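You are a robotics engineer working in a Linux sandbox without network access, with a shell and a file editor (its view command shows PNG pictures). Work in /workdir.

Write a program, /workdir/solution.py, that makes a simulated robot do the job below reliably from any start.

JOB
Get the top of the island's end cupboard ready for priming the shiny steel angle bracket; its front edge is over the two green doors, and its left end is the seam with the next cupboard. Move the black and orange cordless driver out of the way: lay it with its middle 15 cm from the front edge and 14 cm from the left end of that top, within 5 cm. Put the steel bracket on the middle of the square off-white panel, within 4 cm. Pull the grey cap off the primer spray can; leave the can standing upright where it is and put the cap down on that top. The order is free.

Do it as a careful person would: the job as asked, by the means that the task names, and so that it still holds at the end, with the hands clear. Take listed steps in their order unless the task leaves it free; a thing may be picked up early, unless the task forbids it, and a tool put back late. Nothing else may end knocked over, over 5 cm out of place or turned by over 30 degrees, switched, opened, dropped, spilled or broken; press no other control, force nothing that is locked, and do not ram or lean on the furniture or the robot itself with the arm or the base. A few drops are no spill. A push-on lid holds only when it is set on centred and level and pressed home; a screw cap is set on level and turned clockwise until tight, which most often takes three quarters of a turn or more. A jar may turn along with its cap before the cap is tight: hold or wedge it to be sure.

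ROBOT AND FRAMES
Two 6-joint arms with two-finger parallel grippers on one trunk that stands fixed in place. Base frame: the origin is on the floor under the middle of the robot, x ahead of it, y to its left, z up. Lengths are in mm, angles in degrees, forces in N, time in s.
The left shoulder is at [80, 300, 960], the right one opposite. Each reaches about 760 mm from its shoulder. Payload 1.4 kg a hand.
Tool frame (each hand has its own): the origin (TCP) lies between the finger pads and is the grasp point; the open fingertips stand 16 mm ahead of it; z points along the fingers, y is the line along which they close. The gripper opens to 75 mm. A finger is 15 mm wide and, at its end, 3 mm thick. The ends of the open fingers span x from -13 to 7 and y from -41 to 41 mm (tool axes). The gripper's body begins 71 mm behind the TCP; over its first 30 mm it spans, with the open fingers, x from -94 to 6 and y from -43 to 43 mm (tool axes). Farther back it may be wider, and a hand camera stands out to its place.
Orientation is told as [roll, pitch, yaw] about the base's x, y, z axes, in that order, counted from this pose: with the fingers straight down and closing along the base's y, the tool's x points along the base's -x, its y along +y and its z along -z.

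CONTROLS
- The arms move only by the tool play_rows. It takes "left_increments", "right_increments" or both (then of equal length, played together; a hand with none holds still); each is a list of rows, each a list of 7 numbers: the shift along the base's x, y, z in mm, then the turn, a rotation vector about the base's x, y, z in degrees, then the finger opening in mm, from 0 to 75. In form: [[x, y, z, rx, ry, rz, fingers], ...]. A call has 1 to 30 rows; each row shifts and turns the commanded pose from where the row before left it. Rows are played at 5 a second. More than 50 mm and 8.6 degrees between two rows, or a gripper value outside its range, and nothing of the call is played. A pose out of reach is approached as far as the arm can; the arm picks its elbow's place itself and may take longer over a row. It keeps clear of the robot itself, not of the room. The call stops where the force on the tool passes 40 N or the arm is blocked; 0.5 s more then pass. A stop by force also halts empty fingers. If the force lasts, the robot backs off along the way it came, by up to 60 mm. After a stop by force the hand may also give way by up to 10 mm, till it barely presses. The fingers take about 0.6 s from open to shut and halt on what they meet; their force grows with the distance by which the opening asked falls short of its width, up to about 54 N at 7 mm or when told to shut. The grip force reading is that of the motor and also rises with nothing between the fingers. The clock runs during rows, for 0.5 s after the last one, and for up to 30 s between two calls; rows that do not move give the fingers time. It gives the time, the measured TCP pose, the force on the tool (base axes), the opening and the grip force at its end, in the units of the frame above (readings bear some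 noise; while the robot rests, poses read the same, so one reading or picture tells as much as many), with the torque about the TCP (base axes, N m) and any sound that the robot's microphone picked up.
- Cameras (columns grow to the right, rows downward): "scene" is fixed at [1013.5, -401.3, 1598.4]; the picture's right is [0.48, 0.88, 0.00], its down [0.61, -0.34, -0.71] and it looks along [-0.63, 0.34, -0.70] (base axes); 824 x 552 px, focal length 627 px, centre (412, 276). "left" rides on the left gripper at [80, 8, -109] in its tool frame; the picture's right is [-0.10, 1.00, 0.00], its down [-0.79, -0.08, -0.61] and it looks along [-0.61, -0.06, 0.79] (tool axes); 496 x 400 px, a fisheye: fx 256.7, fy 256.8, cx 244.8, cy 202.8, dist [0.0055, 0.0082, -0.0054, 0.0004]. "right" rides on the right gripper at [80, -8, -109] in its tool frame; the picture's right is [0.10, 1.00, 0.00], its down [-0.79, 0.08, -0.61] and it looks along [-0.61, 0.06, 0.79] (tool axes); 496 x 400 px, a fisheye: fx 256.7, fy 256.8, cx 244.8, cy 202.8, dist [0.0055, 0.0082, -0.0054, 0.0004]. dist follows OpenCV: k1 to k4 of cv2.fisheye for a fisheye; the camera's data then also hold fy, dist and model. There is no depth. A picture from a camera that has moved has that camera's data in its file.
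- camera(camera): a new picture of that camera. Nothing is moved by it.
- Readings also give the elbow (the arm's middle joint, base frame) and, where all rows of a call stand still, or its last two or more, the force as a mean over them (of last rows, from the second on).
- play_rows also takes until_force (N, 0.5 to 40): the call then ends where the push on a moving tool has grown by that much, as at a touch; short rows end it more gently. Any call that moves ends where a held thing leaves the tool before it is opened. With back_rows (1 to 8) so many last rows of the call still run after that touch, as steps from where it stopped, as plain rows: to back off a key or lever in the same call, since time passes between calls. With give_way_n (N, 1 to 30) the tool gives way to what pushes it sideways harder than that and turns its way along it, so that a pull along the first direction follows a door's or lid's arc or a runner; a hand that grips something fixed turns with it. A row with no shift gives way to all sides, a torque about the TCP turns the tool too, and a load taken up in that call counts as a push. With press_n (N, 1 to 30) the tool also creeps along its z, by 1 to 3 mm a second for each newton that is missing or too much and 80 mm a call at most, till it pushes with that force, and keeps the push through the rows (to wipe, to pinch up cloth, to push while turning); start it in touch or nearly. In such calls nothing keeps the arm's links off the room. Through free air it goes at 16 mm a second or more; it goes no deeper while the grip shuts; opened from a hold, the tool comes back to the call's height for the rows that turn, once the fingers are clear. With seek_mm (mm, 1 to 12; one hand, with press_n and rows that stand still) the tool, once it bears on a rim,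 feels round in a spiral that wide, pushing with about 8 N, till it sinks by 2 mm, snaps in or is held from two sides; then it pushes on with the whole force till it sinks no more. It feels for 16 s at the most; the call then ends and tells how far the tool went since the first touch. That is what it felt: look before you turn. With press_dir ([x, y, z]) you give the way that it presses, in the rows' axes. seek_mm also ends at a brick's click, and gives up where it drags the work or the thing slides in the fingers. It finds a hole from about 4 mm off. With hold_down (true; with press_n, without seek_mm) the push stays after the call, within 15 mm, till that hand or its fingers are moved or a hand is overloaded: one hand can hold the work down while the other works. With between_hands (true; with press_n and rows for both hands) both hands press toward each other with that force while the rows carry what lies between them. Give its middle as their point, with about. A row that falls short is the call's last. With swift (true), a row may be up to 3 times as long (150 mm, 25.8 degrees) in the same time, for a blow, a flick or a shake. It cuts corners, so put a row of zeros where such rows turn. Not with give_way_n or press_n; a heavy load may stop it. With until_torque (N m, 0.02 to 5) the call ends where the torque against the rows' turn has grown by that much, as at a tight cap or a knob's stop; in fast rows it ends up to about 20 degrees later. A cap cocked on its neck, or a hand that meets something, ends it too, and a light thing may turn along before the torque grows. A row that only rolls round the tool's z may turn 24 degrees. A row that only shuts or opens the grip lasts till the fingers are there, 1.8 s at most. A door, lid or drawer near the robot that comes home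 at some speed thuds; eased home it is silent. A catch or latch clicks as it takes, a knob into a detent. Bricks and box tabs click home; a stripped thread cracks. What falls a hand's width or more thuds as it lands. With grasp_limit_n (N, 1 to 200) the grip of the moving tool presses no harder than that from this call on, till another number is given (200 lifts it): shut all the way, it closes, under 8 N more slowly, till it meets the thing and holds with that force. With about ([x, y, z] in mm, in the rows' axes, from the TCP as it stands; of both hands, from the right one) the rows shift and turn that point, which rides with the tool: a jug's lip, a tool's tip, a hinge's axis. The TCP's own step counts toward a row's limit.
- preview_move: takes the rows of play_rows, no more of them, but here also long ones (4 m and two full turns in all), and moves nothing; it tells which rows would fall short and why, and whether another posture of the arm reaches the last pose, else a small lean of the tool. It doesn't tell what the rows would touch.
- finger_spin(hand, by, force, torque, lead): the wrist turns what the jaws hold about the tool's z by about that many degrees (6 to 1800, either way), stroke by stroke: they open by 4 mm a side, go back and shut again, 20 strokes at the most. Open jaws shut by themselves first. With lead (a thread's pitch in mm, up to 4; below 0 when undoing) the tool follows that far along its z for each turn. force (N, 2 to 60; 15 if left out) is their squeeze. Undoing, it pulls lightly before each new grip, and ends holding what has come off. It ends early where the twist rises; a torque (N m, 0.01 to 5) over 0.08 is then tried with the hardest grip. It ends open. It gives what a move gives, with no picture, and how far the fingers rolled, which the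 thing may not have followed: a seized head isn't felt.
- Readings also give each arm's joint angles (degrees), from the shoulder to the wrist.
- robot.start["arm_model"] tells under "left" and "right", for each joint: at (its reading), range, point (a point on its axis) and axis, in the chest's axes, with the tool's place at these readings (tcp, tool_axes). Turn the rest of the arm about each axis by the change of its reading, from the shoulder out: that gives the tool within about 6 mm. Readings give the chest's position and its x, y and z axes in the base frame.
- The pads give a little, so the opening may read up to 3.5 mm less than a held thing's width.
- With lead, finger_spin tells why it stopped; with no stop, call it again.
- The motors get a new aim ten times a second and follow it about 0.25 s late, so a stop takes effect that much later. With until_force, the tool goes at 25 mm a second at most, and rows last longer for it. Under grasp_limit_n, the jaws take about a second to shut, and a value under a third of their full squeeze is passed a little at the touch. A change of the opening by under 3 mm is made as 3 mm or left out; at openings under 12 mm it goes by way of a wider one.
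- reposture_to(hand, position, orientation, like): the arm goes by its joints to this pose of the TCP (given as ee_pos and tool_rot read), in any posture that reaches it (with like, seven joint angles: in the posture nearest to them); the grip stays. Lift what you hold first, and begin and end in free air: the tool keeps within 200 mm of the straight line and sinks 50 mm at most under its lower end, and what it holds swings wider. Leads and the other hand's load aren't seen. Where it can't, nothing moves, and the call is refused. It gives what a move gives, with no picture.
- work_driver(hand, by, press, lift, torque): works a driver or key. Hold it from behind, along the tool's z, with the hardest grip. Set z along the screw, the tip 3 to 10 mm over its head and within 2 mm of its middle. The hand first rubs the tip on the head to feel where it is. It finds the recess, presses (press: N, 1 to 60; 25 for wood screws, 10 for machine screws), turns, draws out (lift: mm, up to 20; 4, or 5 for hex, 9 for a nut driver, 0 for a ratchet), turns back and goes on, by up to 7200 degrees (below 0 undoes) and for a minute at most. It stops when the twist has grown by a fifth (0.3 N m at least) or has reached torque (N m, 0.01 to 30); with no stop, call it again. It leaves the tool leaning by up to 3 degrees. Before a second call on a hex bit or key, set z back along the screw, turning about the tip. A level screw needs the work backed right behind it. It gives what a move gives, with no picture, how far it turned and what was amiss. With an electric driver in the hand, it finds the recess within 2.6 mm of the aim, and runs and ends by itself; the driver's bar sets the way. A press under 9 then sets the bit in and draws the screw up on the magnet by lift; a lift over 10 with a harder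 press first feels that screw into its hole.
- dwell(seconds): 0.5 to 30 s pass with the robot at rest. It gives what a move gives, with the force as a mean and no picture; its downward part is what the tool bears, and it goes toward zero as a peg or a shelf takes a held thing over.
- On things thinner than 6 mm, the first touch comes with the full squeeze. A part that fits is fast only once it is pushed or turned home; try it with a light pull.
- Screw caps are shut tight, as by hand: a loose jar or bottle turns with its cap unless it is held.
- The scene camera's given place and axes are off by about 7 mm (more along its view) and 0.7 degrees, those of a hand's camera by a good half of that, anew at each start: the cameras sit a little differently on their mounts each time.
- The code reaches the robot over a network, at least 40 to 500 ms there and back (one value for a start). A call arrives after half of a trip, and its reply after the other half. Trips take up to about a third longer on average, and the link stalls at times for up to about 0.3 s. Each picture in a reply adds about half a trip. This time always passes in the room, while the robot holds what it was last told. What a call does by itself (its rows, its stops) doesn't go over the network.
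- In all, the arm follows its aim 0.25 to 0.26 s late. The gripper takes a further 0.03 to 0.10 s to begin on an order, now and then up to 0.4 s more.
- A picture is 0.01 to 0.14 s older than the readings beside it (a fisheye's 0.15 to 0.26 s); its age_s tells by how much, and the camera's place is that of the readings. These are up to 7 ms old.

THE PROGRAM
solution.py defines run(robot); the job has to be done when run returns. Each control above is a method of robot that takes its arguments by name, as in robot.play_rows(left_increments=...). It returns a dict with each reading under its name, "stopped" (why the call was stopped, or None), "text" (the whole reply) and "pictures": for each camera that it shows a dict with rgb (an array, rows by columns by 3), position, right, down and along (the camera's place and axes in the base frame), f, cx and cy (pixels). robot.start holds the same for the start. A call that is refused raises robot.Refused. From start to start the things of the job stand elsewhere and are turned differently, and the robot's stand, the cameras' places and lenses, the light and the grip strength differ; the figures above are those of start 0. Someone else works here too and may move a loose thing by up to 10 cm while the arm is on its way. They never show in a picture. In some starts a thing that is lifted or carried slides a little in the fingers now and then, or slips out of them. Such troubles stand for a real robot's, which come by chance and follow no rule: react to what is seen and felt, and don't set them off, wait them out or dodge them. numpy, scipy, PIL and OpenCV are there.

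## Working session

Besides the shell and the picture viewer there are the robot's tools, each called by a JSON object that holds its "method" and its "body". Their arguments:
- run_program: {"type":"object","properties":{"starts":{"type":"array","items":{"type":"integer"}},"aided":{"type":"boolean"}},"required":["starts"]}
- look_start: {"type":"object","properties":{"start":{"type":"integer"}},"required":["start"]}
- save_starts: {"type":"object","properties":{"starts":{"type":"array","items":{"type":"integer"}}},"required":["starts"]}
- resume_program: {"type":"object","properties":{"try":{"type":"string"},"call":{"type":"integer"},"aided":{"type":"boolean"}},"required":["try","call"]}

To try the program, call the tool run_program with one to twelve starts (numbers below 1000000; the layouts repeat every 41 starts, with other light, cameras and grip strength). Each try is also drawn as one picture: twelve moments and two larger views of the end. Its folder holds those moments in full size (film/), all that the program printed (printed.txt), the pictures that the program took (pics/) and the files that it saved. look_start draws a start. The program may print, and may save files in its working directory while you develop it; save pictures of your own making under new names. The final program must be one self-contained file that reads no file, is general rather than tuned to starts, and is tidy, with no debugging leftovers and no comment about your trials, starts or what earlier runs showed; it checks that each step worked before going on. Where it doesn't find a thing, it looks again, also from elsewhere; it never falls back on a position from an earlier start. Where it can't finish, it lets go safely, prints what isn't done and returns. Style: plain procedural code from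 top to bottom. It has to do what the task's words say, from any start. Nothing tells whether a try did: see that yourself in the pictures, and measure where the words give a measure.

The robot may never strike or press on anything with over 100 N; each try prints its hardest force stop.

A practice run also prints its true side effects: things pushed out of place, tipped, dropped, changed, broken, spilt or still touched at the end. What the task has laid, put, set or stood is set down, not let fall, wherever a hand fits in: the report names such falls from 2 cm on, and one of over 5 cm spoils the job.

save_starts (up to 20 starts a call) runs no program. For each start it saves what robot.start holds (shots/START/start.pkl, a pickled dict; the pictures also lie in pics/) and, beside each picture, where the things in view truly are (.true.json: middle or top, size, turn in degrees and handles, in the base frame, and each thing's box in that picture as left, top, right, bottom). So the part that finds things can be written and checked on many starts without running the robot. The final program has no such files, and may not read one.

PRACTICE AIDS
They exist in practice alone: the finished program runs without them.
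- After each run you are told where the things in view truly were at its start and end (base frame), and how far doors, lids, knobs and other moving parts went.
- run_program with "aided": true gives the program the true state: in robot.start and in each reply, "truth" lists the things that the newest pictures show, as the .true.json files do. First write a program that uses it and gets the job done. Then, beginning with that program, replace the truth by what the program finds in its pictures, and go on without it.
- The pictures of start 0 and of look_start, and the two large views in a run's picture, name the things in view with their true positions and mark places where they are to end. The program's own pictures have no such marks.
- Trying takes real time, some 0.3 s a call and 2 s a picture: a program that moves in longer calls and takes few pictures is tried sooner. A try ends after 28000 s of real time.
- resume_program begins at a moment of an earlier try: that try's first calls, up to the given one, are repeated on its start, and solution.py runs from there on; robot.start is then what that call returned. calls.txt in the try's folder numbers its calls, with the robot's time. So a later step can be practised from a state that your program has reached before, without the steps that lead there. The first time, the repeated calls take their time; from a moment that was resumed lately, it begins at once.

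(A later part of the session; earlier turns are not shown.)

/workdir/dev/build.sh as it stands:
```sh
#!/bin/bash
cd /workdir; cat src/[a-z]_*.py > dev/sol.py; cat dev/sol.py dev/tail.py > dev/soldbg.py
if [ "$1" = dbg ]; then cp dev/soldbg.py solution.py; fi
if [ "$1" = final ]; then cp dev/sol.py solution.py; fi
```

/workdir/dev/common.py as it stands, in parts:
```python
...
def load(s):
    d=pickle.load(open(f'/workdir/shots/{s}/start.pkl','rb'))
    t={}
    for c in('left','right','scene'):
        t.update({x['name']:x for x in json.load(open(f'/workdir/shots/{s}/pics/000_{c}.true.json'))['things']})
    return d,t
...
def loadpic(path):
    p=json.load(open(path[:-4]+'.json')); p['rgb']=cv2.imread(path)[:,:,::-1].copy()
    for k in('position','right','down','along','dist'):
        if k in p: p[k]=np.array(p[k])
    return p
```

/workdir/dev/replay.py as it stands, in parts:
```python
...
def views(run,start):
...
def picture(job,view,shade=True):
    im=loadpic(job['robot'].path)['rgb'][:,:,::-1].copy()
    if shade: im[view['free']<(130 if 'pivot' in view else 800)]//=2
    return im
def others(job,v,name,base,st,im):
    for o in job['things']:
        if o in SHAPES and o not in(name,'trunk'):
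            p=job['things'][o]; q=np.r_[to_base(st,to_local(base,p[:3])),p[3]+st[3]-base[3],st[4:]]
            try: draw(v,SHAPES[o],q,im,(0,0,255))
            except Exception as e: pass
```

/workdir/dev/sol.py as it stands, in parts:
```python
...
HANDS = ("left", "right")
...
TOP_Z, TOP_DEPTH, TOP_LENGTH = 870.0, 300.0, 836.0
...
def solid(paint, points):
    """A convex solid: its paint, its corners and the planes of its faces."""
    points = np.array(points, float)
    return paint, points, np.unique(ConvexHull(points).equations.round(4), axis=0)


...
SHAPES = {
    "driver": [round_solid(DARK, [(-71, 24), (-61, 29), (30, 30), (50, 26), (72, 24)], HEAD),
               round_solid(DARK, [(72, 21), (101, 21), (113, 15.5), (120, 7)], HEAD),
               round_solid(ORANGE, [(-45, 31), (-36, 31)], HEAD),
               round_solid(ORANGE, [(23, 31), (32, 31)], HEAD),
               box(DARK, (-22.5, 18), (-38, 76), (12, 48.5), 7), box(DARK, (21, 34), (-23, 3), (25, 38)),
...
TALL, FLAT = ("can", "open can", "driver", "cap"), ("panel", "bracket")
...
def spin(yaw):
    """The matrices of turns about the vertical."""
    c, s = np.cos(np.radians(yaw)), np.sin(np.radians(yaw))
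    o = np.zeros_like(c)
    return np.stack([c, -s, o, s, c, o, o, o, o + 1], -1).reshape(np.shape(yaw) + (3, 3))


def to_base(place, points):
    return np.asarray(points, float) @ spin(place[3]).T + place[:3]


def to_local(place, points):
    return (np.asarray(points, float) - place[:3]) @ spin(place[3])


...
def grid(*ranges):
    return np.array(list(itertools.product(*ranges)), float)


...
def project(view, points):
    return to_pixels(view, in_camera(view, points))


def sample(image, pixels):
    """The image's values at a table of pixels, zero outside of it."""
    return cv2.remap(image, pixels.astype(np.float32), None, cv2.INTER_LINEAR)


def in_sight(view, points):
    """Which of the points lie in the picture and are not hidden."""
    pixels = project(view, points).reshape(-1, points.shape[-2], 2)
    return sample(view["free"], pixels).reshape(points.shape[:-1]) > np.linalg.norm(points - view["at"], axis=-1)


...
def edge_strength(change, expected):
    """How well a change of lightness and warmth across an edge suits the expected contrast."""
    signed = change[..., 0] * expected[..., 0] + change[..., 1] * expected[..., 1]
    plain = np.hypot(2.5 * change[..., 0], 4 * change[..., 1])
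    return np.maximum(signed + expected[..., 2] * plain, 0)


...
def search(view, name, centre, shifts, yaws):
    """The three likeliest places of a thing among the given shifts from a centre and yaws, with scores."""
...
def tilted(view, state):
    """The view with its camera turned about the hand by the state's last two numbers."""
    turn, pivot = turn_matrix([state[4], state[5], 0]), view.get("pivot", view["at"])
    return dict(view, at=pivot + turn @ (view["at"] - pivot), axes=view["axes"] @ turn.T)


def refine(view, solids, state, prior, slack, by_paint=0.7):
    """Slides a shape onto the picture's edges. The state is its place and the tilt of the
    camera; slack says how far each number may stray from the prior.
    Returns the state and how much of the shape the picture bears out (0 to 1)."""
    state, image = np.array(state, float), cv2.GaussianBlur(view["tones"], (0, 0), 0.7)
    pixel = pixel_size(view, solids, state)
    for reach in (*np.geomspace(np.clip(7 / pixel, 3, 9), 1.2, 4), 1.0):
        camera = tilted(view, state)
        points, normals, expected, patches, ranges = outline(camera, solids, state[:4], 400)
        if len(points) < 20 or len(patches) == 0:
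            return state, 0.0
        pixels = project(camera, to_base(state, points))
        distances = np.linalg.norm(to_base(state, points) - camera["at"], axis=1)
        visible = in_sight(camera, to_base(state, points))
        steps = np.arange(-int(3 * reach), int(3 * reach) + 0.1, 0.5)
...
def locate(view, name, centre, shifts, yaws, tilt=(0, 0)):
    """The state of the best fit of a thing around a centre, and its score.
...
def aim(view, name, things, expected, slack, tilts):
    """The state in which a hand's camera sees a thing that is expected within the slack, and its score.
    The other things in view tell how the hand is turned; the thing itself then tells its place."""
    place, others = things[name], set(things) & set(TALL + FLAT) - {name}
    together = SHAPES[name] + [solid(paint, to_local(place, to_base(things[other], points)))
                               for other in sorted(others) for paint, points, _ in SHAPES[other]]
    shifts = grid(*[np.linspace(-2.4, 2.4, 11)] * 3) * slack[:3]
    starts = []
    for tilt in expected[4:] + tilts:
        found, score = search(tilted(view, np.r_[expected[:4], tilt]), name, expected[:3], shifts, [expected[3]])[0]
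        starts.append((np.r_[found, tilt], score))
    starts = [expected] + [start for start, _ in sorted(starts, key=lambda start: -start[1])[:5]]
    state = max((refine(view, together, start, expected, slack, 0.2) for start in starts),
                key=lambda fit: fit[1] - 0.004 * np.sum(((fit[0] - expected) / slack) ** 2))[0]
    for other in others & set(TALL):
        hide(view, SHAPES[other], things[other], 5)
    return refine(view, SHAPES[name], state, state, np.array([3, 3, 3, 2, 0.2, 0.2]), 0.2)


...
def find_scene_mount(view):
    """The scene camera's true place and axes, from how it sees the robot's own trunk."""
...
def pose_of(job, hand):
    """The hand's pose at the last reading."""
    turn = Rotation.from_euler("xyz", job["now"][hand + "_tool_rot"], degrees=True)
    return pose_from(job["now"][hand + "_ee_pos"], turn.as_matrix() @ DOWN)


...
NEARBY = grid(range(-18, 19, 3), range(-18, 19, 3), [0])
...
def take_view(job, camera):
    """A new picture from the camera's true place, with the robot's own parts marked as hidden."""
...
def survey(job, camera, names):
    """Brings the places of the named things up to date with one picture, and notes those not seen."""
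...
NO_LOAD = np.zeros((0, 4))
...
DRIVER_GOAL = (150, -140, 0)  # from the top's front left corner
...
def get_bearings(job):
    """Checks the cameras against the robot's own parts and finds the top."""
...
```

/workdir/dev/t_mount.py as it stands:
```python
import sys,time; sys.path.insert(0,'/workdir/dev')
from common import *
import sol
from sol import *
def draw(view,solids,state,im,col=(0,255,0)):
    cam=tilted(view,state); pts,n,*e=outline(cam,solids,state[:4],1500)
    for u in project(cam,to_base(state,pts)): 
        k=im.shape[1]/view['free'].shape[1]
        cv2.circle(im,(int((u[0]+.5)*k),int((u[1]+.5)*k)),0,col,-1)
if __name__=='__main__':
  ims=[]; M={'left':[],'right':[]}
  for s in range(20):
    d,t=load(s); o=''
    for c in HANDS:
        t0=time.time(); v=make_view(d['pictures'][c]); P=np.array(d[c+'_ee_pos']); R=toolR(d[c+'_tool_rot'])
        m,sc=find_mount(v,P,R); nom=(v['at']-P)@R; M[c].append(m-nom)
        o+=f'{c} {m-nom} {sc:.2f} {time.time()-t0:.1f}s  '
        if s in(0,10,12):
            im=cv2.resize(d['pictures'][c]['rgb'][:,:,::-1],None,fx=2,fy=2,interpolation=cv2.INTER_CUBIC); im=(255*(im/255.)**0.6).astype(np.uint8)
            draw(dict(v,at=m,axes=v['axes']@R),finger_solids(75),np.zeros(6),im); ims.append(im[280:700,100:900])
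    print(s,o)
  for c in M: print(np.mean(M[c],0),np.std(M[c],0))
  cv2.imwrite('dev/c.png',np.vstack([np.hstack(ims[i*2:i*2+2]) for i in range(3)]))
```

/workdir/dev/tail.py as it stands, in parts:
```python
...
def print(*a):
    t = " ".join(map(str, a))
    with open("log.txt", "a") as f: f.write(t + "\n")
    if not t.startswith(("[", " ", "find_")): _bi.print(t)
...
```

```bash
cd /workdir && cat > dev/t_x.py <<'EOF'
from replay import *
V=views(14,167); ims=[]
for n in (16,18,20):
    cam,job=V[n]; ims.append(loadpic(job['robot'].path)['rgb'][:,:,::-1])
row=[]
for n in (15,17,19,21):
    cam,job=V[n]; v=take_view(job,cam); c=project(v,np.array([571,12,960.])).astype(int); im=loadpic(job['robot'].path)['rgb'][:,:,::-1]
    row.append(cv2.resize(im[c[1]-93:c[1]+93,c[0]-93:c[0]+93],(372,372),interpolation=cv2.INTER_CUBIC))
    print(n,locate(v,'can',np.array([571,12,870.]),NEARBY,[0]))
cv2.imwrite('dev/c.png',np.vstack([np.hstack(ims),np.hstack(row)]))
EOF
python3 dev/t_x.py
```

```text
15 (array([571.4,  12. , 870. ,   0. ,   0. ,   0. ]), np.float64(0.7865916195574567))
17 (array([571.2,  12.6, 870. ,   0. ,   0. ,   0. ]), np.float64(0.7000668038943516))
19 (array([571.3,  12.3, 870. ,   0. ,  -0. ,   0. ]), np.float64(0.6105307365821686))
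21 (array([583. ,  20.5, 870. ,  -0. ,   0. ,  -0. ]), np.float64(0.5163497632096484))
```

View /workdir/dev/c.png

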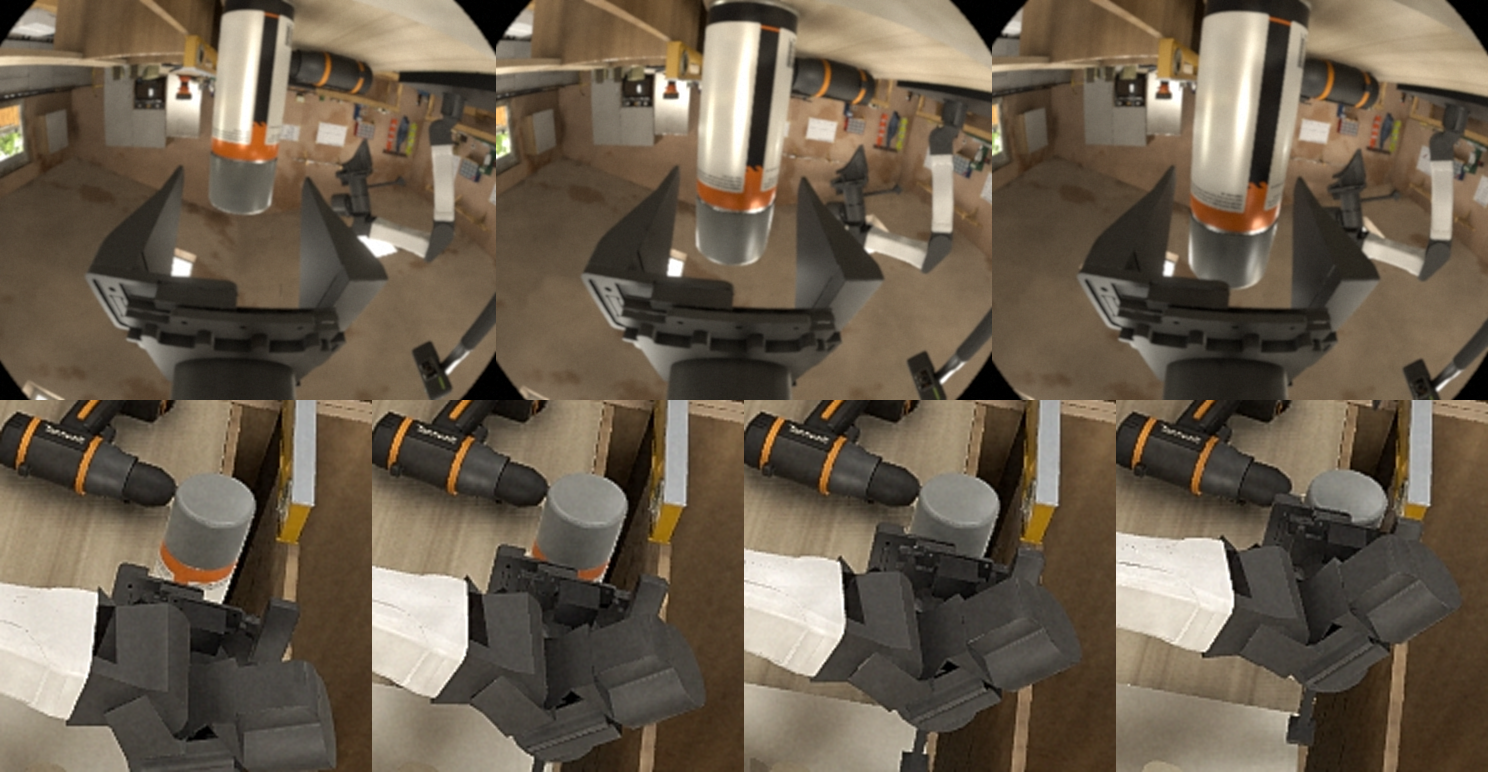

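```bash
cd /workdir && cat > dev/t_x.py <<'EOF'
from replay import *
V=views(14,167); cam,job=V[20]; v=take_view(job,cam); things=job['things']; name='can'
exp=np.array([572,16.3,872,1.5,-0.8,0.7]); slack=np.array([4,4,4,2,1.2,1.2])
place, others_ = things[name], set(things) & set(TALL + FLAT) - {name}
together = SHAPES[name] + [solid(paint, to_local(place, to_base(things[other], points))) for other in sorted(others_) for paint, points, _ in SHAPES[other]]
shifts = grid(*[np.linspace(-2.4, 2.4, 11)] * 3) * slack[:3]
S=search(tilted(v,exp),name,exp[:3],shifts,[exp[3]]); print(S)
ims=[]
for st in (exp,np.r_[S[0][0],exp[4:]]):
    a=refine(v,together,st,exp,slack,0.2); b=refine(v,SHAPES[name],a[0],a[0],np.array([3,3,3,2,.2,.2]),0.2); c=refine(v,SHAPES[name],st,exp,slack,0.2)
    print(a,b,c)
    im=picture(job,v); draw(v,SHAPES[name],b[0],im); others(job,v,name,np.r_[place,0,0],b[0],im); ims.append(cv2.resize(im[:300,100:420],None,fx=2,fy=2))
im=picture(job,v); draw(v,SHAPES[name],exp,im); ims.append(cv2.resize(im[:300,100:420],None,fx=2,fy=2))
cv2.imwrite('dev/c.png',np.hstack(ims))
EOF
python3 dev/t_x.py; grep -h "hand look" runs/01[234]_*/log.txt | sed -e 's/\[ */[/g' | python3 -c "
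import sys,re,numpy as np
R=[]
for i,l in enumerate(sys.stdin):
    m=re.findall(r'\[([^\]]*)\]',l); R.append((l.split()[3],int(l.split()[2]),np.array(m[1].split(),float),float(l.split()[-1])))
D={}
for a,b in zip(R,R[1:]):
    if b[1]==a[1]+2 and a[0]==b[0] and b[3]>.5: D.setdefault(b[0],[]).append(np.r_[np.hypot(*b[2][:2]),abs(b[2][2]),b[3]-a[3]])
for k,d in D.items(): d=np.array(d); print(k,len(d),'xy',np.sort(d[:,0])[-8:].round(1),'z',np.sort(d[:,1])[-5:].round(1),'ds',np.sort(d[:,2])[:5].round(2))
"
```

```text
[(array([572. ,  12.5, 872. ,   1.5]), np.float64(0.6023199352769072)), (array([575.8,  25.9, 881.6,   1.5]), np.float64(0.4992462000189486)), (array([566.2,  25.9, 868.2,   1.5]), np.float64(0.37615731896576143))]
(array([572.1,  16.9, 872. ,   0.8,  -0.4,   0.4]), np.float64(0.7640469772425962)) (array([572.1,  16.8, 872. ,   2.4,  -0.3,   0.4]), np.float64(0.8100424619456602)) (array([573.1,  18.8, 872.2,   3.1,  -0.4,   3.1]), np.float64(0.59132670173979))
(array([571.9,  16.1, 872.2,   0.7,  -0.5,   0.6]), np.float64(0.7795096074872084)) (array([572. ,  16.8, 872. ,   2.3,  -0.4,   0.5]), np.float64(0.8096901559335183)) (array([573.1,  19. , 872.1,   2.3,  -0.5,   3.2]), np.float64(0.6106380170001224))
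driver 48 xy [1.5 1.6 1.7 1.8 1.8 2.1 2.2 2.2] z [1.6 1.6 1.7 1.9 2.4] ds [-0.07 -0.06 -0.06 -0.06 -0.06]
can 115 xy [ 7.7  8.4  8.8  9.9 11.  12.1 14.3 14.3] z [ 6.3  6.3  6.5  8.3 11.9] ds [-0.22 -0.16 -0.12 -0.11 -0.11]
bracket 46 xy [2.1 2.1 2.3 2.6 2.8 2.9 3.4 4. ] z [1.5 1.6 2.  2.1 2.3] ds [-0.1  -0.06 -0.05 -0.05 -0.04]
```

View /workdir/dev/c.png

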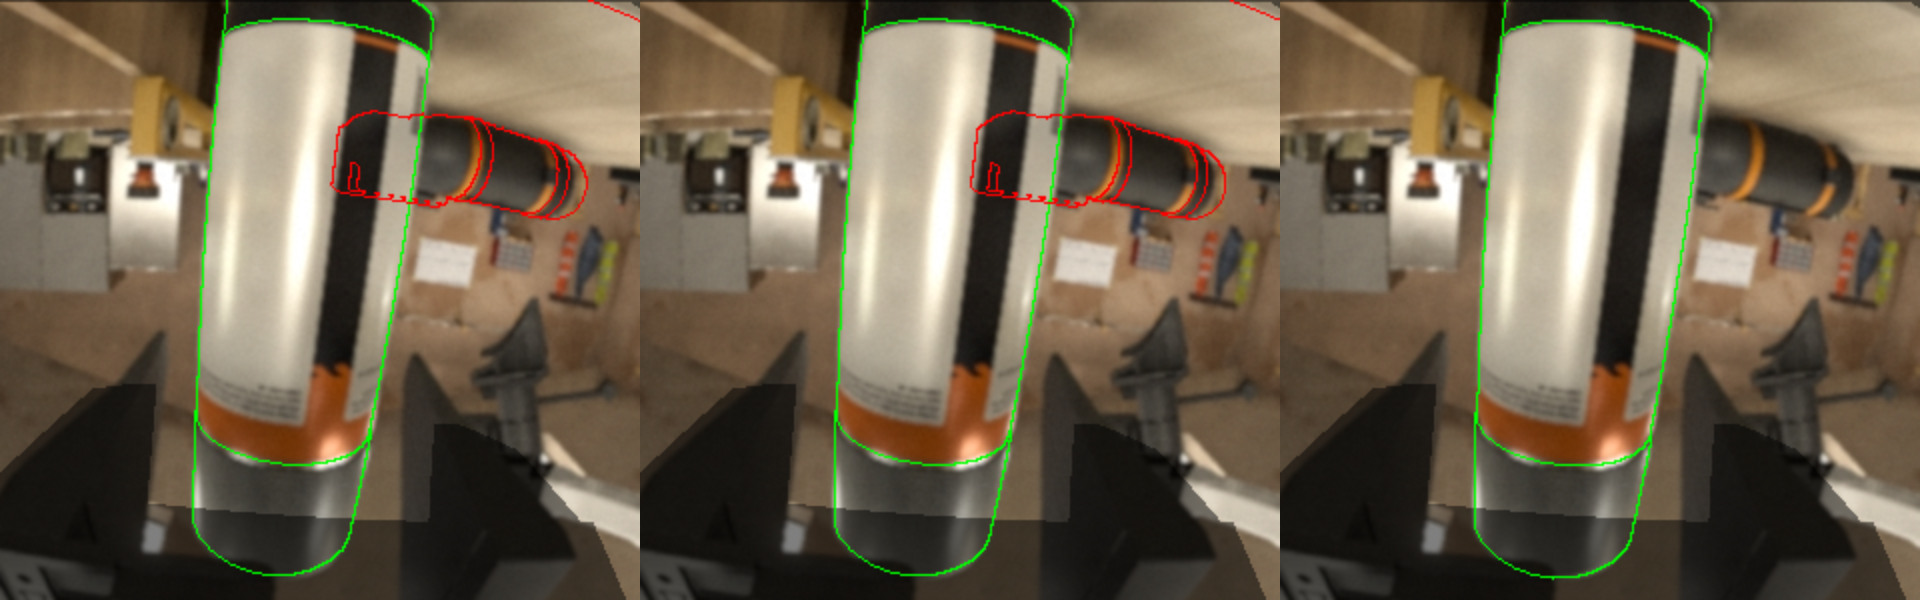

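```bash
cd /workdir && cp dev/sol.py dev/sol_old.py && python3 - <<'EOF'
def sub(path, old, new):
    s=open(path).read(); assert s.count(old)==1,(path,old[:40],s.count(old)); open(path,'w').write(s.replace(old,new))
sub('src/c_see.py','''def refine(view, solids, state, prior, slack, by_paint=0.7):
    """Slides a shape onto the picture's edges. The state is its place and the tilt of the
    camera; slack says how far each number may stray from the prior.''','''def refine(view, solids, state, prior, slack, by_paint=0.7, span=7):
    """Slides a shape onto the picture's edges from about span mm away. The state is its place
    and the tilt of the camera; slack says how far each number may stray from the prior.''')
sub('src/c_see.py','np.geomspace(np.clip(7 / pixel, 3, 9), 1.2, 4)','np.geomspace(np.clip(span / pixel, 3, 9), 1.2, 4)')
sub('src/c_see.py','''    state = max((refine(view, together, start, expected, slack, 0.2) for start in starts),
''','''    state = max((refine(view, together, start, expected, slack, 0.2, span) for start in starts for span in (7, 2)),
''')
sub('src/c_see.py','np.array([3, 3, 3, 2, 0.2, 0.2]), 0.2)','np.array([3, 3, 3, 2, 0.2, 0.2]), 0.2, 2)')
EOF
dev/build.sh; cat > dev/t_stab.py <<'EOF'
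"""Stability of the later hand looks under a jittered expectation."""
from replay import *
import re,importlib
M=importlib.import_module(sys.argv[1]); rng=np.random.default_rng(0); bad=0; N=0; t0=time.time(); S=[]
for d in sorted(glob.glob('/workdir/runs/01[234]_start*')):
    r,s=map(int,re.findall(r'\d+',os.path.basename(d))); V=views(r,s); G=[]
    for l in open(d+'/log.txt'):
        if ' TAKE ' in l: G.append([])
        m=re.match(r'\s+hand look (\d+) (\w+) \[([^\]]*)\].* ([\d.]+)$',l)
        if m: G[-1].append((int(m[1]),m[2],np.array(m[3].split(),float),float(m[4])))
    for g in G:
        for a,b in zip(g,g[1:]):
            if b[1] not in sys.argv[2].split(',') or b[3]<.5: continue
            cam,job=V[b[0]]; v=take_view(job,cam); res=[]
            for k in range(3):
                e=a[2]+rng.normal(size=6)*[1.5,1.5,1.5,.7,.5,.5]
                st,sc=M.aim(dict(v),b[1],job['things'],e,np.array([4,4,4,2,1.2,1.2]),np.zeros((1,2))); res.append(np.r_[st,sc])
            res=np.array(res); g0=np.array([0,0,108 if pose_of(job,cam)[2]<1030 else 176])*(b[1]=='can')
            dev=np.linalg.norm(res[:,:2]-a[2][:2],axis=1); N+=3; S+=list(dev)
            if dev.max()>4.5: print(r,s,b[0],b[1],dev,res[:,6].round(2).tolist(),flush=True)
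print(sys.argv[1],N,'pct',np.percentile(S,[50,90,99,100]),'%.0fs'%(time.time()-t0))
EOF
export OMP_NUM_THREADS=1 OPENBLAS_NUM_THREADS=1; (python3 dev/t_stab.py sol_old can > /tmp/a.txt 2>&1 & python3 dev/t_stab.py sol can > /tmp/b.txt 2>&1; wait); cat /tmp/a.txt /tmp/b.txt
```

```text
13 9 20 can [4.7 4.7 4.7] [0.86, 0.86, 0.86]
14 13 18 can [4.9 5.  5. ] [0.87, 0.88, 0.86]
14 16 18 can [4.9 5.  5. ] [0.87, 0.87, 0.89]
sol_old 276 pct [1.3 3.6 5.  5. ] 126s
13 9 20 can [4.7 4.7 4.7] [0.86, 0.86, 0.86]
14 13 18 can [5.1 5.  5. ] [0.84, 0.86, 0.86]
14 16 18 can [5.1 4.9 5. ] [0.88, 0.87, 0.88]
sol 276 pct [1.3 3.5 5.  5.1] 215s
```

```bash
cd /workdir && cat > dev/t_x.py <<'EOF'
from replay import *
import sol_old
V=views(14,167)
for M in (sol_old,sol):
    exp=np.r_[V[16][1]['things']['can'],0,0]; slack=np.array([10,10,10,4,4,4]); tilts=grid((-5,0,5),(-5,0,5))
    for n in (16,18,20):
        cam,job=V[n]; v=take_view(job,cam); prev=exp
        exp,sc=M.aim(dict(v),'can',job['things'],exp,slack,tilts); print(n,exp,sc); slack=np.array([4,4,4,2,1.2,1.2]); tilts=np.zeros((1,2))
    rng=np.random.default_rng(1)
    print([ (lambda r:(round(r[0][0]),round(r[1],2)))(M.aim(dict(v),'can',job['things'],prev+rng.normal(size=6)*[.5,.5,.5,.3,.2,.2],slack,tilts)) for k in range(24)])
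EOF
python3 dev/t_x.py | sed 's/np.float64//g'
```

```text
16 [571.8  14.5 870.4   0.2  -0.8   0.4] 0.8895193452085927
18 [572.   16.3 872.    1.5  -0.8   0.7] 0.8608142930723987
20 [581.3  24.1 870.4   1.3  -0.5   0.3] 0.6422363929963016
[(572, (0.81)), (572, (0.82)), (572, (0.82)), (572, (0.8)), (572, (0.81)), (572, (0.81)), (572, (0.81)), (572, (0.81)), (581, (0.62)), (572, (0.82)), (572, (0.82)), (572, (0.81)), (582, (0.62)), (582, (0.63)), (572, (0.82)), (572, (0.81)), (572, (0.82)), (572, (0.82)), (572, (0.81)), (572, (0.81)), (582, (0.62)), (572, (0.82)), (572, (0.81)), (581, (0.62))]
16 [571.7  14.5 870.4   0.3  -0.8   0.4] 0.8865117737231771
18 [572.   16.3 872.    1.4  -0.8   0.6] 0.8617969871107248
20 [572.1  16.9 872.    2.3  -0.3   0.3] 0.8140000510821502
[(572, (0.82)), (572, (0.81)), (572, (0.81)), (572, (0.81)), (572, (0.82)), (572, (0.81)), (572, (0.81)), (572, (0.82)), (572, (0.81)), (572, (0.81)), (572, (0.81)), (572, (0.81)), (572, (0.82)), (572, (0.8)), (572, (0.82)), (572, (0.82)), (572, (0.82)), (572, (0.81)), (572, (0.81)), (572, (0.82)), (572, (0.8)), (572, (0.81)), (572, (0.81)), (572, (0.82))]
```

{"method": "save_starts", "body": {"starts": [205,206,207,208,209,210,211,212,213,214,215,216,217,218,219,220,221,222,223,224]}}

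```text
shots/205: start.pkl, pics/000_scene.true.json, pics/000_right.true.json, pics/000_left.true.json
shots/206: start.pkl, pics/000_scene.true.json, pics/000_right.true.json, pics/000_left.true.json
shots/207: start.pkl, pics/000_scene.true.json, pics/000_right.true.json, pics/000_left.true.json
shots/208: start.pkl, pics/000_scene.true.json, pics/000_right.true.json, pics/000_left.true.json
shots/209: start.pkl, pics/000_scene.true.json, pics/000_right.true.json, pics/000_left.true.json
shots/210: start.pkl, pics/000_scene.true.json, pics/000_right.true.json, pics/000_left.true.json
shots/211: start.pkl, pics/000_scene.true.json, pics/000_right.true.json, pics/000_left.true.json
shots/212: start.pkl, pics/000_scene.true.json, pics/000_right.true.json, pics/000_left.true.json
shots/213: start.pkl, pics/000_scene.true.json, pics/000_right.true.json, pics/000_left.true.json
shots/214: start.pkl, pics/000_scene.true.json, pics/000_right.true.json, pics/000_left.true.json
shots/215: start.pkl, pics/000_scene.true.json, pics/000_right.true.json, pics/000_left.true.json
shots/216: start.pkl, pics/000_scene.true.json, pics/000_right.true.json, pics/000_left.true.json
shots/217: start.pkl, pics/000_scene.true.json, pics/000_right.true.json, pics/000_left.true.json
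shots/218: start.pkl, pics/000_scene.true.json, pics/000_right.true.json, pics/000_left.true.json
shots/219: start.pkl, pics/000_scene.true.json, pics/000_right.true.json, pics/000_left.true.json
shots/220: start.pkl, pics/000_scene.true.json, pics/000_right.true.json, pics/000_left.true.json
shots/221: start.pkl, pics/000_scene.true.json, pics/000_right.true.json, pics/000_left.true.json
shots/222: start.pkl, pics/000_scene.true.json, pics/000_right.true.json, pics/000_left.true.json
shots/223: start.pkl, pics/000_scene.true.json, pics/000_right.true.json, pics/000_left.true.json
shots/224: start.pkl, pics/000_scene.true.json, pics/000_right.true.json, pics/000_left.true.json
```

{"method": "save_starts", "body": {"starts": [246,247,248,249,250,251,252,253,254,255,256,257,258,259,260,261,262,263,264,265]}}

```text
shots/246: start.pkl, pics/000_scene.true.json, pics/000_right.true.json, pics/000_left.true.json
shots/247: start.pkl, pics/000_scene.true.json, pics/000_right.true.json, pics/000_left.true.json
shots/248: start.pkl, pics/000_scene.true.json, pics/000_right.true.json, pics/000_left.true.json
shots/249: start.pkl, pics/000_scene.true.json, pics/000_right.true.json, pics/000_left.true.json
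shots/250: start.pkl, pics/000_scene.true.json, pics/000_right.true.json, pics/000_left.true.json
shots/251: start.pkl, pics/000_scene.true.json, pics/000_right.true.json, pics/000_left.true.json
shots/252: start.pkl, pics/000_scene.true.json, pics/000_right.true.json, pics/000_left.true.json
shots/253: start.pkl, pics/000_scene.true.json, pics/000_right.true.json, pics/000_left.true.json
shots/254: start.pkl, pics/000_scene.true.json, pics/000_right.true.json, pics/000_left.true.json
shots/255: start.pkl, pics/000_scene.true.json, pics/000_right.true.json, pics/000_left.true.json
shots/256: start.pkl, pics/000_scene.true.json, pics/000_right.true.json, pics/000_left.true.json
shots/257: start.pkl, pics/000_scene.true.json, pics/000_right.true.json, pics/000_left.true.json
shots/258: start.pkl, pics/000_scene.true.json, pics/000_right.true.json, pics/000_left.true.json
shots/259: start.pkl, pics/000_scene.true.json, pics/000_right.true.json, pics/000_left.true.json
shots/260: start.pkl, pics/000_scene.true.json, pics/000_right.true.json, pics/000_left.true.json
shots/261: start.pkl, pics/000_scene.true.json, pics/000_right.true.json, pics/000_left.true.json
shots/262: start.pkl, pics/000_scene.true.json, pics/000_right.true.json, pics/000_left.true.json
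shots/263: start.pkl, pics/000_scene.true.json, pics/000_right.true.json, pics/000_left.true.json
shots/264: start.pkl, pics/000_scene.true.json, pics/000_right.true.json, pics/000_left.true.json
shots/265: start.pkl, pics/000_scene.true.json, pics/000_right.true.json, pics/000_left.true.json
```

```bash
cd /workdir && cat > dev/t_scene.py <<'EOF'
"""The program's own first look, on saved starts."""
import sys,time; sys.path.insert(0,'/workdir/dev')
from common import load
import numpy as np, sol
from sol import *
np.set_printoptions(precision=0,suppress=True,linewidth=200)
NM={'driver':'cordless driver','bracket':'steel bracket','panel':'primed panel','can':'spray can'}
class Rb:
    def __init__(s,d): s.start=d
    def camera(s,camera): return s.start
SC={}
for f in ('find_top','find_scene_mount','find_hand_mount'):
    def g(*a,f=f,o=getattr(sol,f)):
        r=o(*a); SC.setdefault(f,[]).append(r[1]); return r
    setattr(sol,f,g)
def first(s):
    d,t=load(s); SC.clear()
    job={"robot":Rb(d),"now":d,"mounts":{"scene":{}},"things":{"trunk":np.zeros(4)},"opening":dict.fromkeys(HANDS,75),"load":dict.fromkeys(HANDS,NO_LOAD),"gripped":{},"grips":{},"near":{},"missing":set(),"random":np.random.default_rng(0)}
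    get_bearings(job); survey(job,'scene',list(NM)); return d,t,job
if __name__=='__main__':
  for s in map(int,sys.argv[1:]):
    d,t,job=first(s); c=t['island end cupboard top']['top']; th=job['things']
    e={'top':to_base(th['top'],DRIVER_GOAL)[:2]-[c[0],c[1]+278]}
    for n in NM:
        if n in th and NM[n] in t: e[n]=th[n][:2]-t[NM[n]]['centre'][:2]
    print(s,np.array(d['pictures']['scene']['position']),'sc %.2f %.2f %.2f'%(min(SC['find_hand_mount']),SC['find_scene_mount'][0],SC['find_top'][0]),' '.join('%.0f'%np.linalg.norm(x) for x in e.values()),job['missing'] or '',flush=True)
EOF
export OMP_NUM_THREADS=1 OPENBLAS_NUM_THREADS=1; (python3 dev/t_scene.py $(seq 205 224) > /tmp/a.txt 2>&1 & python3 dev/t_scene.py $(seq 246 265) > /tmp/b.txt 2>&1; wait); cat /tmp/a.txt /tmp/b.txt | sed 's/  */ /g'
```

```text
205 [ 598. -763. 1590.] sc 0.86 0.90 0.71 9 5 3 3 5 
206 [ 912. -548. 1604.] sc 0.82 0.91 0.66 2 2 2 4 3 
207 [ 785. -612. 1598.] sc 0.80 0.88 0.72 2 1 1 0 0 
208 [ 938. -458. 1594.] sc 0.79 0.88 0.75 1 2 2 2 3 
209 [ 456. -729. 1669.] sc 0.87 0.84 0.68 6 1 1 1 1 
210 [1203. -630. 1758.] sc 0.77 0.86 0.73 4 1 1 2 2 
211 [1076. -292. 1583.] sc 0.84 0.89 0.78 1 1 3 1 1 
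212 [ 606. -662. 1741.] sc 0.86 0.85 0.72 9 3 2 2 4 
213 [ 600. -689. 1671.] sc 0.79 0.85 0.68 8 3 2 2 2 
214 [ 380. -635. 1768.] sc 0.82 0.86 0.69 4 1 1 1 1 
215 [ 710. -512. 1778.] sc 0.83 0.89 0.71 3 1 4 2 1 
216 [ 487. -616. 1724.] sc 0.82 0.84 0.71 7 1 2 1 1 
217 [ 888. 167. 1803.] sc 0.88 0.80 0.67 5 1 3 2 1 
218 [ 760. -505. 1797.] sc 0.92 0.91 0.73 1 1 2 3 2 
219 [ 746. 421. 1782.] sc 0.92 0.76 0.64 6 1 2 2 1 
220 [ 847. -703. 1557.] sc 0.83 0.90 0.68 439 2 {'can', 'panel', 'bracket'}
221 [ 101. -481. 1793.] sc 0.89 0.84 0.69 16 5 6 7 {'panel'}
222 [ 811. -636. 1607.] sc 0.86 0.86 0.68 2 2 1 4 3 
223 [1293. -554. 1826.] sc 0.89 0.81 0.77 1 0 2 1 0 
224 [ 519. -768. 1666.] sc 0.87 0.87 0.72 4 1 2 1 1 
246 [ 527. -678. 1708.] sc 0.85 0.85 0.68 4 4 4 4 6 
247 [ 789. -550. 1698.] sc 0.84 0.90 0.71 2 2 1 3 3 
248 [ 296. -721. 1629.] sc 0.78 0.60 0.53 319 3 4 4 {'panel'}
249 [ 634. -638. 1658.] sc 0.83 0.87 0.75 6 2 3 2 4 
250 [1057. 54. 1650.] sc 0.84 0.85 0.78 1 1 1 1 1 
251 [ 502. -752. 2066.] sc 0.73 0.77 0.74 6 2 1 1 3 
252 [ 575. -756. 1608.] sc 0.85 0.86 0.70 4 2 2 2 3 
253 [ 402. -678. 1765.] sc 0.86 0.82 0.65 4 4 3 5 5 
254 [ 653. -770. 1550.] sc 0.89 0.90 0.64 8 2 2 3 4 
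255 [ 571. -556. 1794.] sc 0.89 0.82 0.77 6 1 1 2 1 
256 [ 365. -680. 1737.] sc 0.86 0.88 0.70 5 1 1 1 2 
257 [ 758. -652. 1570.] sc 0.81 0.88 0.71 1 1 3 1 1 
258 [ 315. 763. 2000.] sc 0.87 0.56 0.61 13 6 47 3 3 
259 [ 888. -997. 1789.] sc 0.94 0.84 0.67 1 3 0 3 4 
Traceback (most recent call last):
 File "/workdir/dev/t_scene.py", line 22, in <module>
 d,t,job=first(s); c=t['island end cupboard top']['top']; th=job['things']
 ~^^^^^^^^^^^^^^^^^^^^^^^^^^^
KeyError: 'island end cupboard top'
```

```bash
cd /workdir && python3 - <<'EOF'
s=open('dev/common.py').read()
s=s.replace("    return d,t\n","    if 'island end cupboard top' not in t and s>40: t['island end cupboard top']=load(s%41)[1]['island end cupboard top']\n    return d,t\n")
open('dev/common.py','w').write(s)
EOF
export OMP_NUM_THREADS=1 OPENBLAS_NUM_THREADS=1; python3 dev/t_scene.py $(seq 260 265) | sed 's/  */ /g' &
cat > dev/t_show.py <<'EOF'
from t_scene import *
from t_mount import draw
ims=[]
for s in map(int,sys.argv[1:]):
    d,t,job=first(s); v=take_view(job,'scene'); im=d['pictures']['scene']['rgb'][:,:,::-1].copy(); im[v['free']<900]//=2
    c=t['island end cupboard top']['top']; rect=np.array([[0,0,0],[300,0,0],[300,-836,0],[0,-836,0]])
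    for pl,col in((np.array([c[0]-150,c[1]+418,870,0]),(0,255,0)),(job['things']['top'],(0,0,255))):
        cv2.polylines(im,[project(v,to_base(pl,rect)).astype(np.int32)],True,col,1)
    for n in NM:
        if n in job['things']: draw(v,SHAPES[n],np.r_[job['things'][n],0,0],im,(255,0,255))
    cv2.putText(im,str(s),(5,20),0,0.7,(0,0,255),2); ims.append(im)
ims+=[ims[0]*0]*(len(ims)%2)
cv2.imwrite('dev/c.png',np.vstack([np.hstack(ims[i:i+2]) for i in range(0,len(ims),2)]))
EOF
python3 dev/t_show.py 220 248 221 258; wait
```

```text
260 [ 919. 342. 1727.] sc 0.90 0.78 0.61 1 2 1 1 1 
261 [ 531. -629. 1790.] sc 0.83 0.82 0.72 4 2 3 1 3 
262 [ 504. -774. 1554.] sc 0.84 0.81 0.69 4 1 2 1 1 
263 [ 904. -638. 1516.] sc 0.76 0.92 0.61 363 4 6 {'bracket', 'panel'}
264 [ 841. -512. 1728.] sc 0.86 0.87 0.69 4 4 4 7 5 
265 [ 961. -520. 1621.] sc 0.88 0.89 0.78 1 4 2 1 5 
```

View /workdir/dev/c.png

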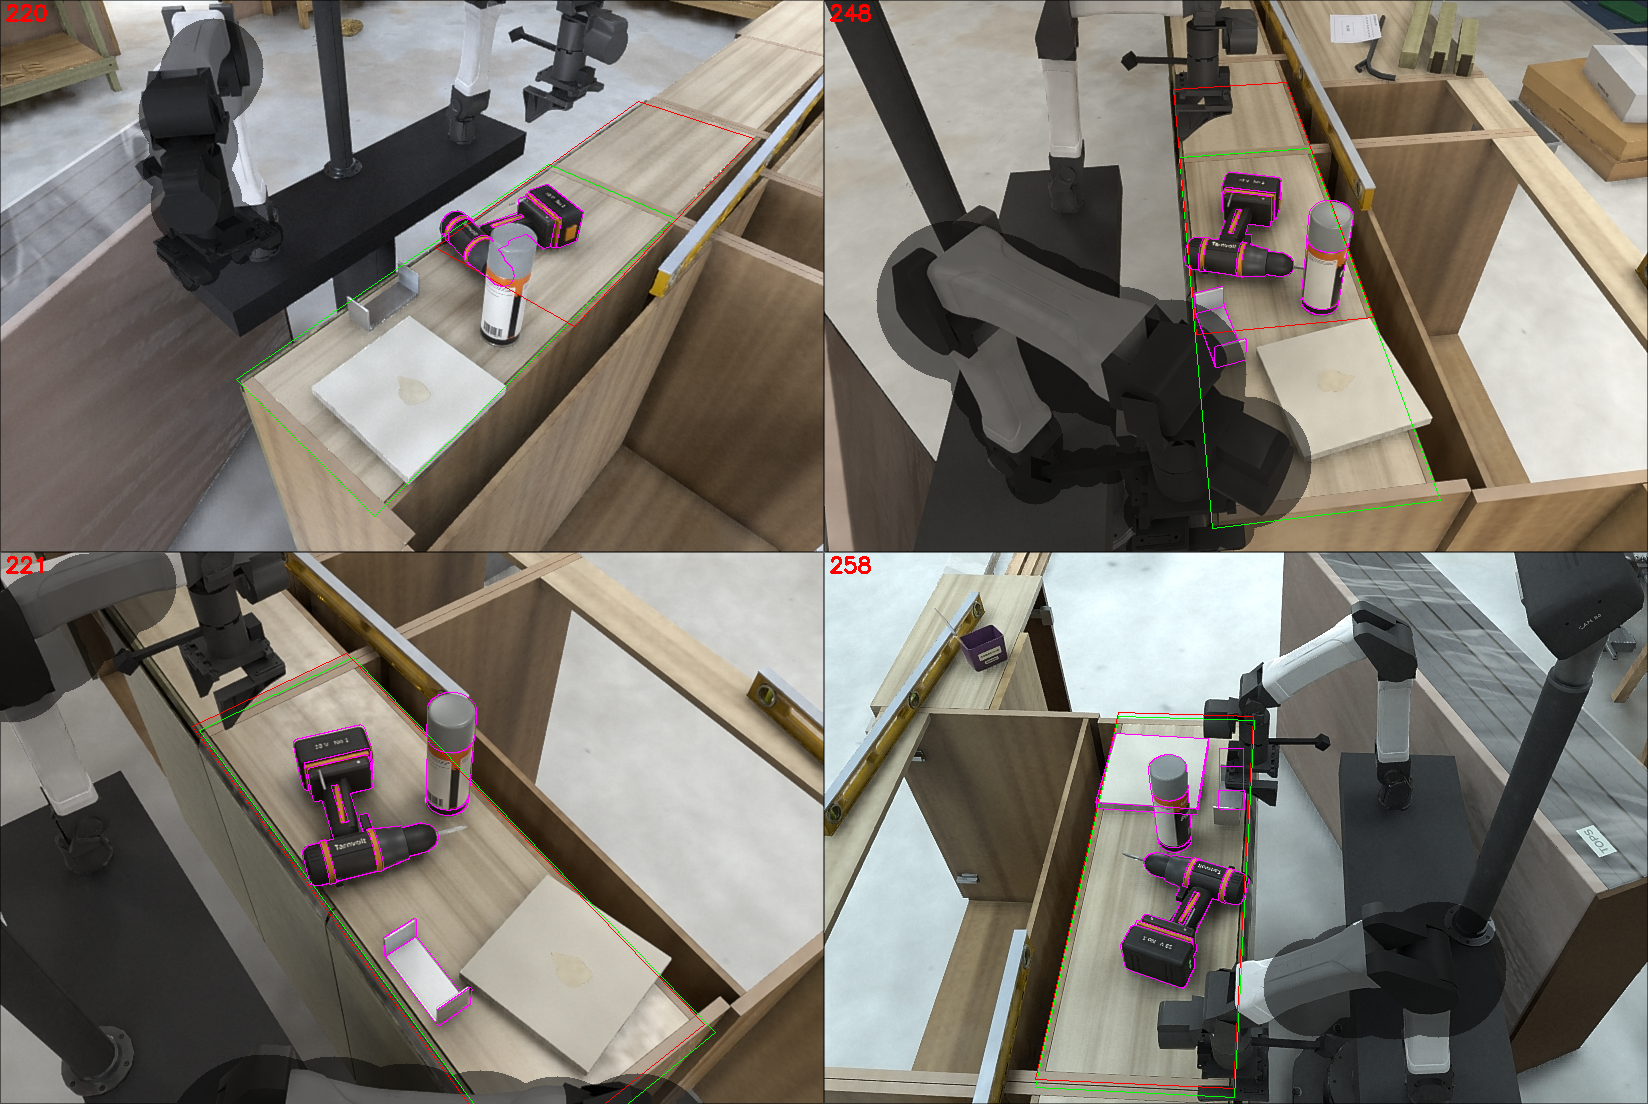

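```bash
cd /workdir && cat > dev/cache.py <<'EOF'
from t_scene import *
import pickle,os
ALL=[*range(20),*range(205,225),*range(246,266)]+[int(x) for x in os.listdir('/workdir/shots') if int(x)>=287]
def cached(s):
    d,t=load(s); f=f'/workdir/shots/{s}/mount.pkl'
    job={"robot":Rb(d),"now":d,"mounts":{"scene":{}},"things":{"trunk":np.zeros(4)},"load":dict.fromkeys(HANDS,NO_LOAD),"gripped":{},"missing":set()}
    if not os.path.exists(f): pickle.dump(find_scene_mount(take_view(job,'scene'))[0],open(f,'wb'))
    job['mounts']['scene']=pickle.load(open(f,'rb')); c=t['island end cupboard top']['top']
    return d,t,job,np.array([c[0]-150,c[1]+418,870,0.])
EOF
cat > dev/t_top2.py <<'EOF'
from cache import *
def top_scores(view,clip,gain,yaw=0):
    xs, ys = np.arange(100.0, 900, 2), np.arange(-900.0, 900, 2)
    flat = np.dstack([*np.meshgrid(xs, ys, indexing="ij"), np.full((len(xs), len(ys)), TOP_Z)])
    deep, long = int(TOP_DEPTH / 2), int(TOP_LENGTH / 2)
    rows, columns = np.arange(20, len(xs) - deep - 20), np.arange(long + 20, len(ys) - 20)
    neutral, bright = np.percentile(view["tones"][..., 1], 15), np.percentile(view["tones"][..., 0], 90)
    points = flat @ spin(yaw).T
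    visible = cv2.erode(in_sight(view, points).astype(np.float32), np.ones((5, 5), np.uint8))
    tones = sample(view["tones"], project(view, points))
    wood = np.clip((tones[..., 1] - neutral) / 0.07 - 1, 0, 1) * np.clip((tones[..., 0] - bright) / 0.4 + 2.2, 0, 1)
    wood = cv2.blur(wood * visible, (long, deep)); lines = []
    for axis, size in ((0, (long // 4, 1)), (1, (1, deep - 10))):
        change = np.roll(tones, 1, axis) - np.roll(tones, -1, axis)
        if clip and axis: 
            change = cv2.blur(np.clip(cv2.blur(change,(1,7)),-clip,clip) * visible[..., None], size)/(0.3+0.7*cv2.blur(visible,size))[...,None]
            change = np.tanh(edge_strength(change, np.array([0, 0, gain]))**2)
        else: change = np.tanh(edge_strength(cv2.blur(change* visible[..., None], size), np.array([0, 0, 2.0])))
        lines.append(cv2.dilate(change.astype(np.float32), np.ones((3, 3), np.uint8)))
    lengthwise, crosswise = cv2.blur(lines[0], (long * 3 // 4, 1)), lines[1]
    terms = [(lengthwise, x, -long // 2, w) for x, w in ((0, 2), (deep - 4, 1), (deep, 1))]
    terms += [(crosswise, deep // 2, y, 0.8) for y in (9, 0, -9, 9 - long, -long)]
    terms += [(wood, deep // 2, -long // 2, 4)]
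    return np.array([image[np.ix_(rows + x, columns + y)] for image, x, y, w in terms]),np.array([t[3] for t in terms]),xs[rows-3],ys[columns],tones,crosswise
if __name__=='__main__':
    cfg=[(0,0),(0.06,6),(0.1,4),(0.04,9)]; M=[]; ims=[]
    for s in ALL:
        d,t,job,top=cached(s); v=take_view(job,'scene'); row=[]
        for c in cfg:
            T,w,xs,ys,tones,cw=top_scores(v,*c); S=np.tensordot(w,T,1)/12; p=S.max(0); off=ys-top[1]
            near=np.abs(off)<11; row+=[p[near].max()-p[(~near)&(np.abs(off)<40)].max(),p[near].max()-p[np.abs(off)>=40].max(),off[near][p[near].argmax()]]
        M.append(row)
        if s in(220,248,221,258,263,2,209,254):
            j=int((top[1]+900)/2); i=int((top[0]-100)/2); ims.append(np.clip((tones[i-10:i+160,j-60:j+60,0]-np.median(tones[i:i+150,j-60:j+60,0]))*400+128,0,255).astype(np.uint8)); 
            ims.append(np.clip((tones[i-10:i+160,j-418-30:j-418+50,0]-np.median(tones[i:i+150,j-60:j+60,0]))*400+128,0,255).astype(np.uint8))
    M=np.array(M); np.set_printoptions(precision=2)
    for k,c in enumerate(cfg):
        print(c); 
        for j in (0,1): o=np.argsort(M[:,3*k+j])[:6]; print('   ',np.array(ALL)[o],M[o,3*k+j])
        print('    off',M[:,3*k+2].mean().round(1),M[:,3*k+2].std().round(1))
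    cv2.imwrite('dev/c.png',np.hstack(ims))
EOF
python3 dev/t_top2.py
```

```text
(0, 0)
    [221 258 248   6 215 214] [-0.   -0.    0.    0.02  0.03  0.04]
    [263 206 222  13 215 247] [-0.08 -0.07 -0.05 -0.04 -0.04 -0.04]
    off 0.2 2.0
(0.06, 6)
    [  6 221 248 258 215 214] [-0.    0.01  0.03  0.03  0.04  0.06]
    [215 263 206  10  17 264] [-0.06 -0.02 -0.02 -0.02  0.01  0.01]
    off -0.5 2.1
(0.1, 4)
    [  6 248 258 221 215  10] [0.   0.   0.01 0.01 0.04 0.05]
    [215 263 206  10  17  13] [-0.06 -0.02 -0.02 -0.02  0.01  0.01]
    off -0.4 2.1
(0.04, 9)
    [  6 221 258 248 215 256] [-0.    0.01  0.02  0.04  0.05  0.06]
    [215 206  10 263 264 222] [-0.07 -0.04 -0.02 -0.02 -0.    0.  ]
    off -0.6 2.4
```

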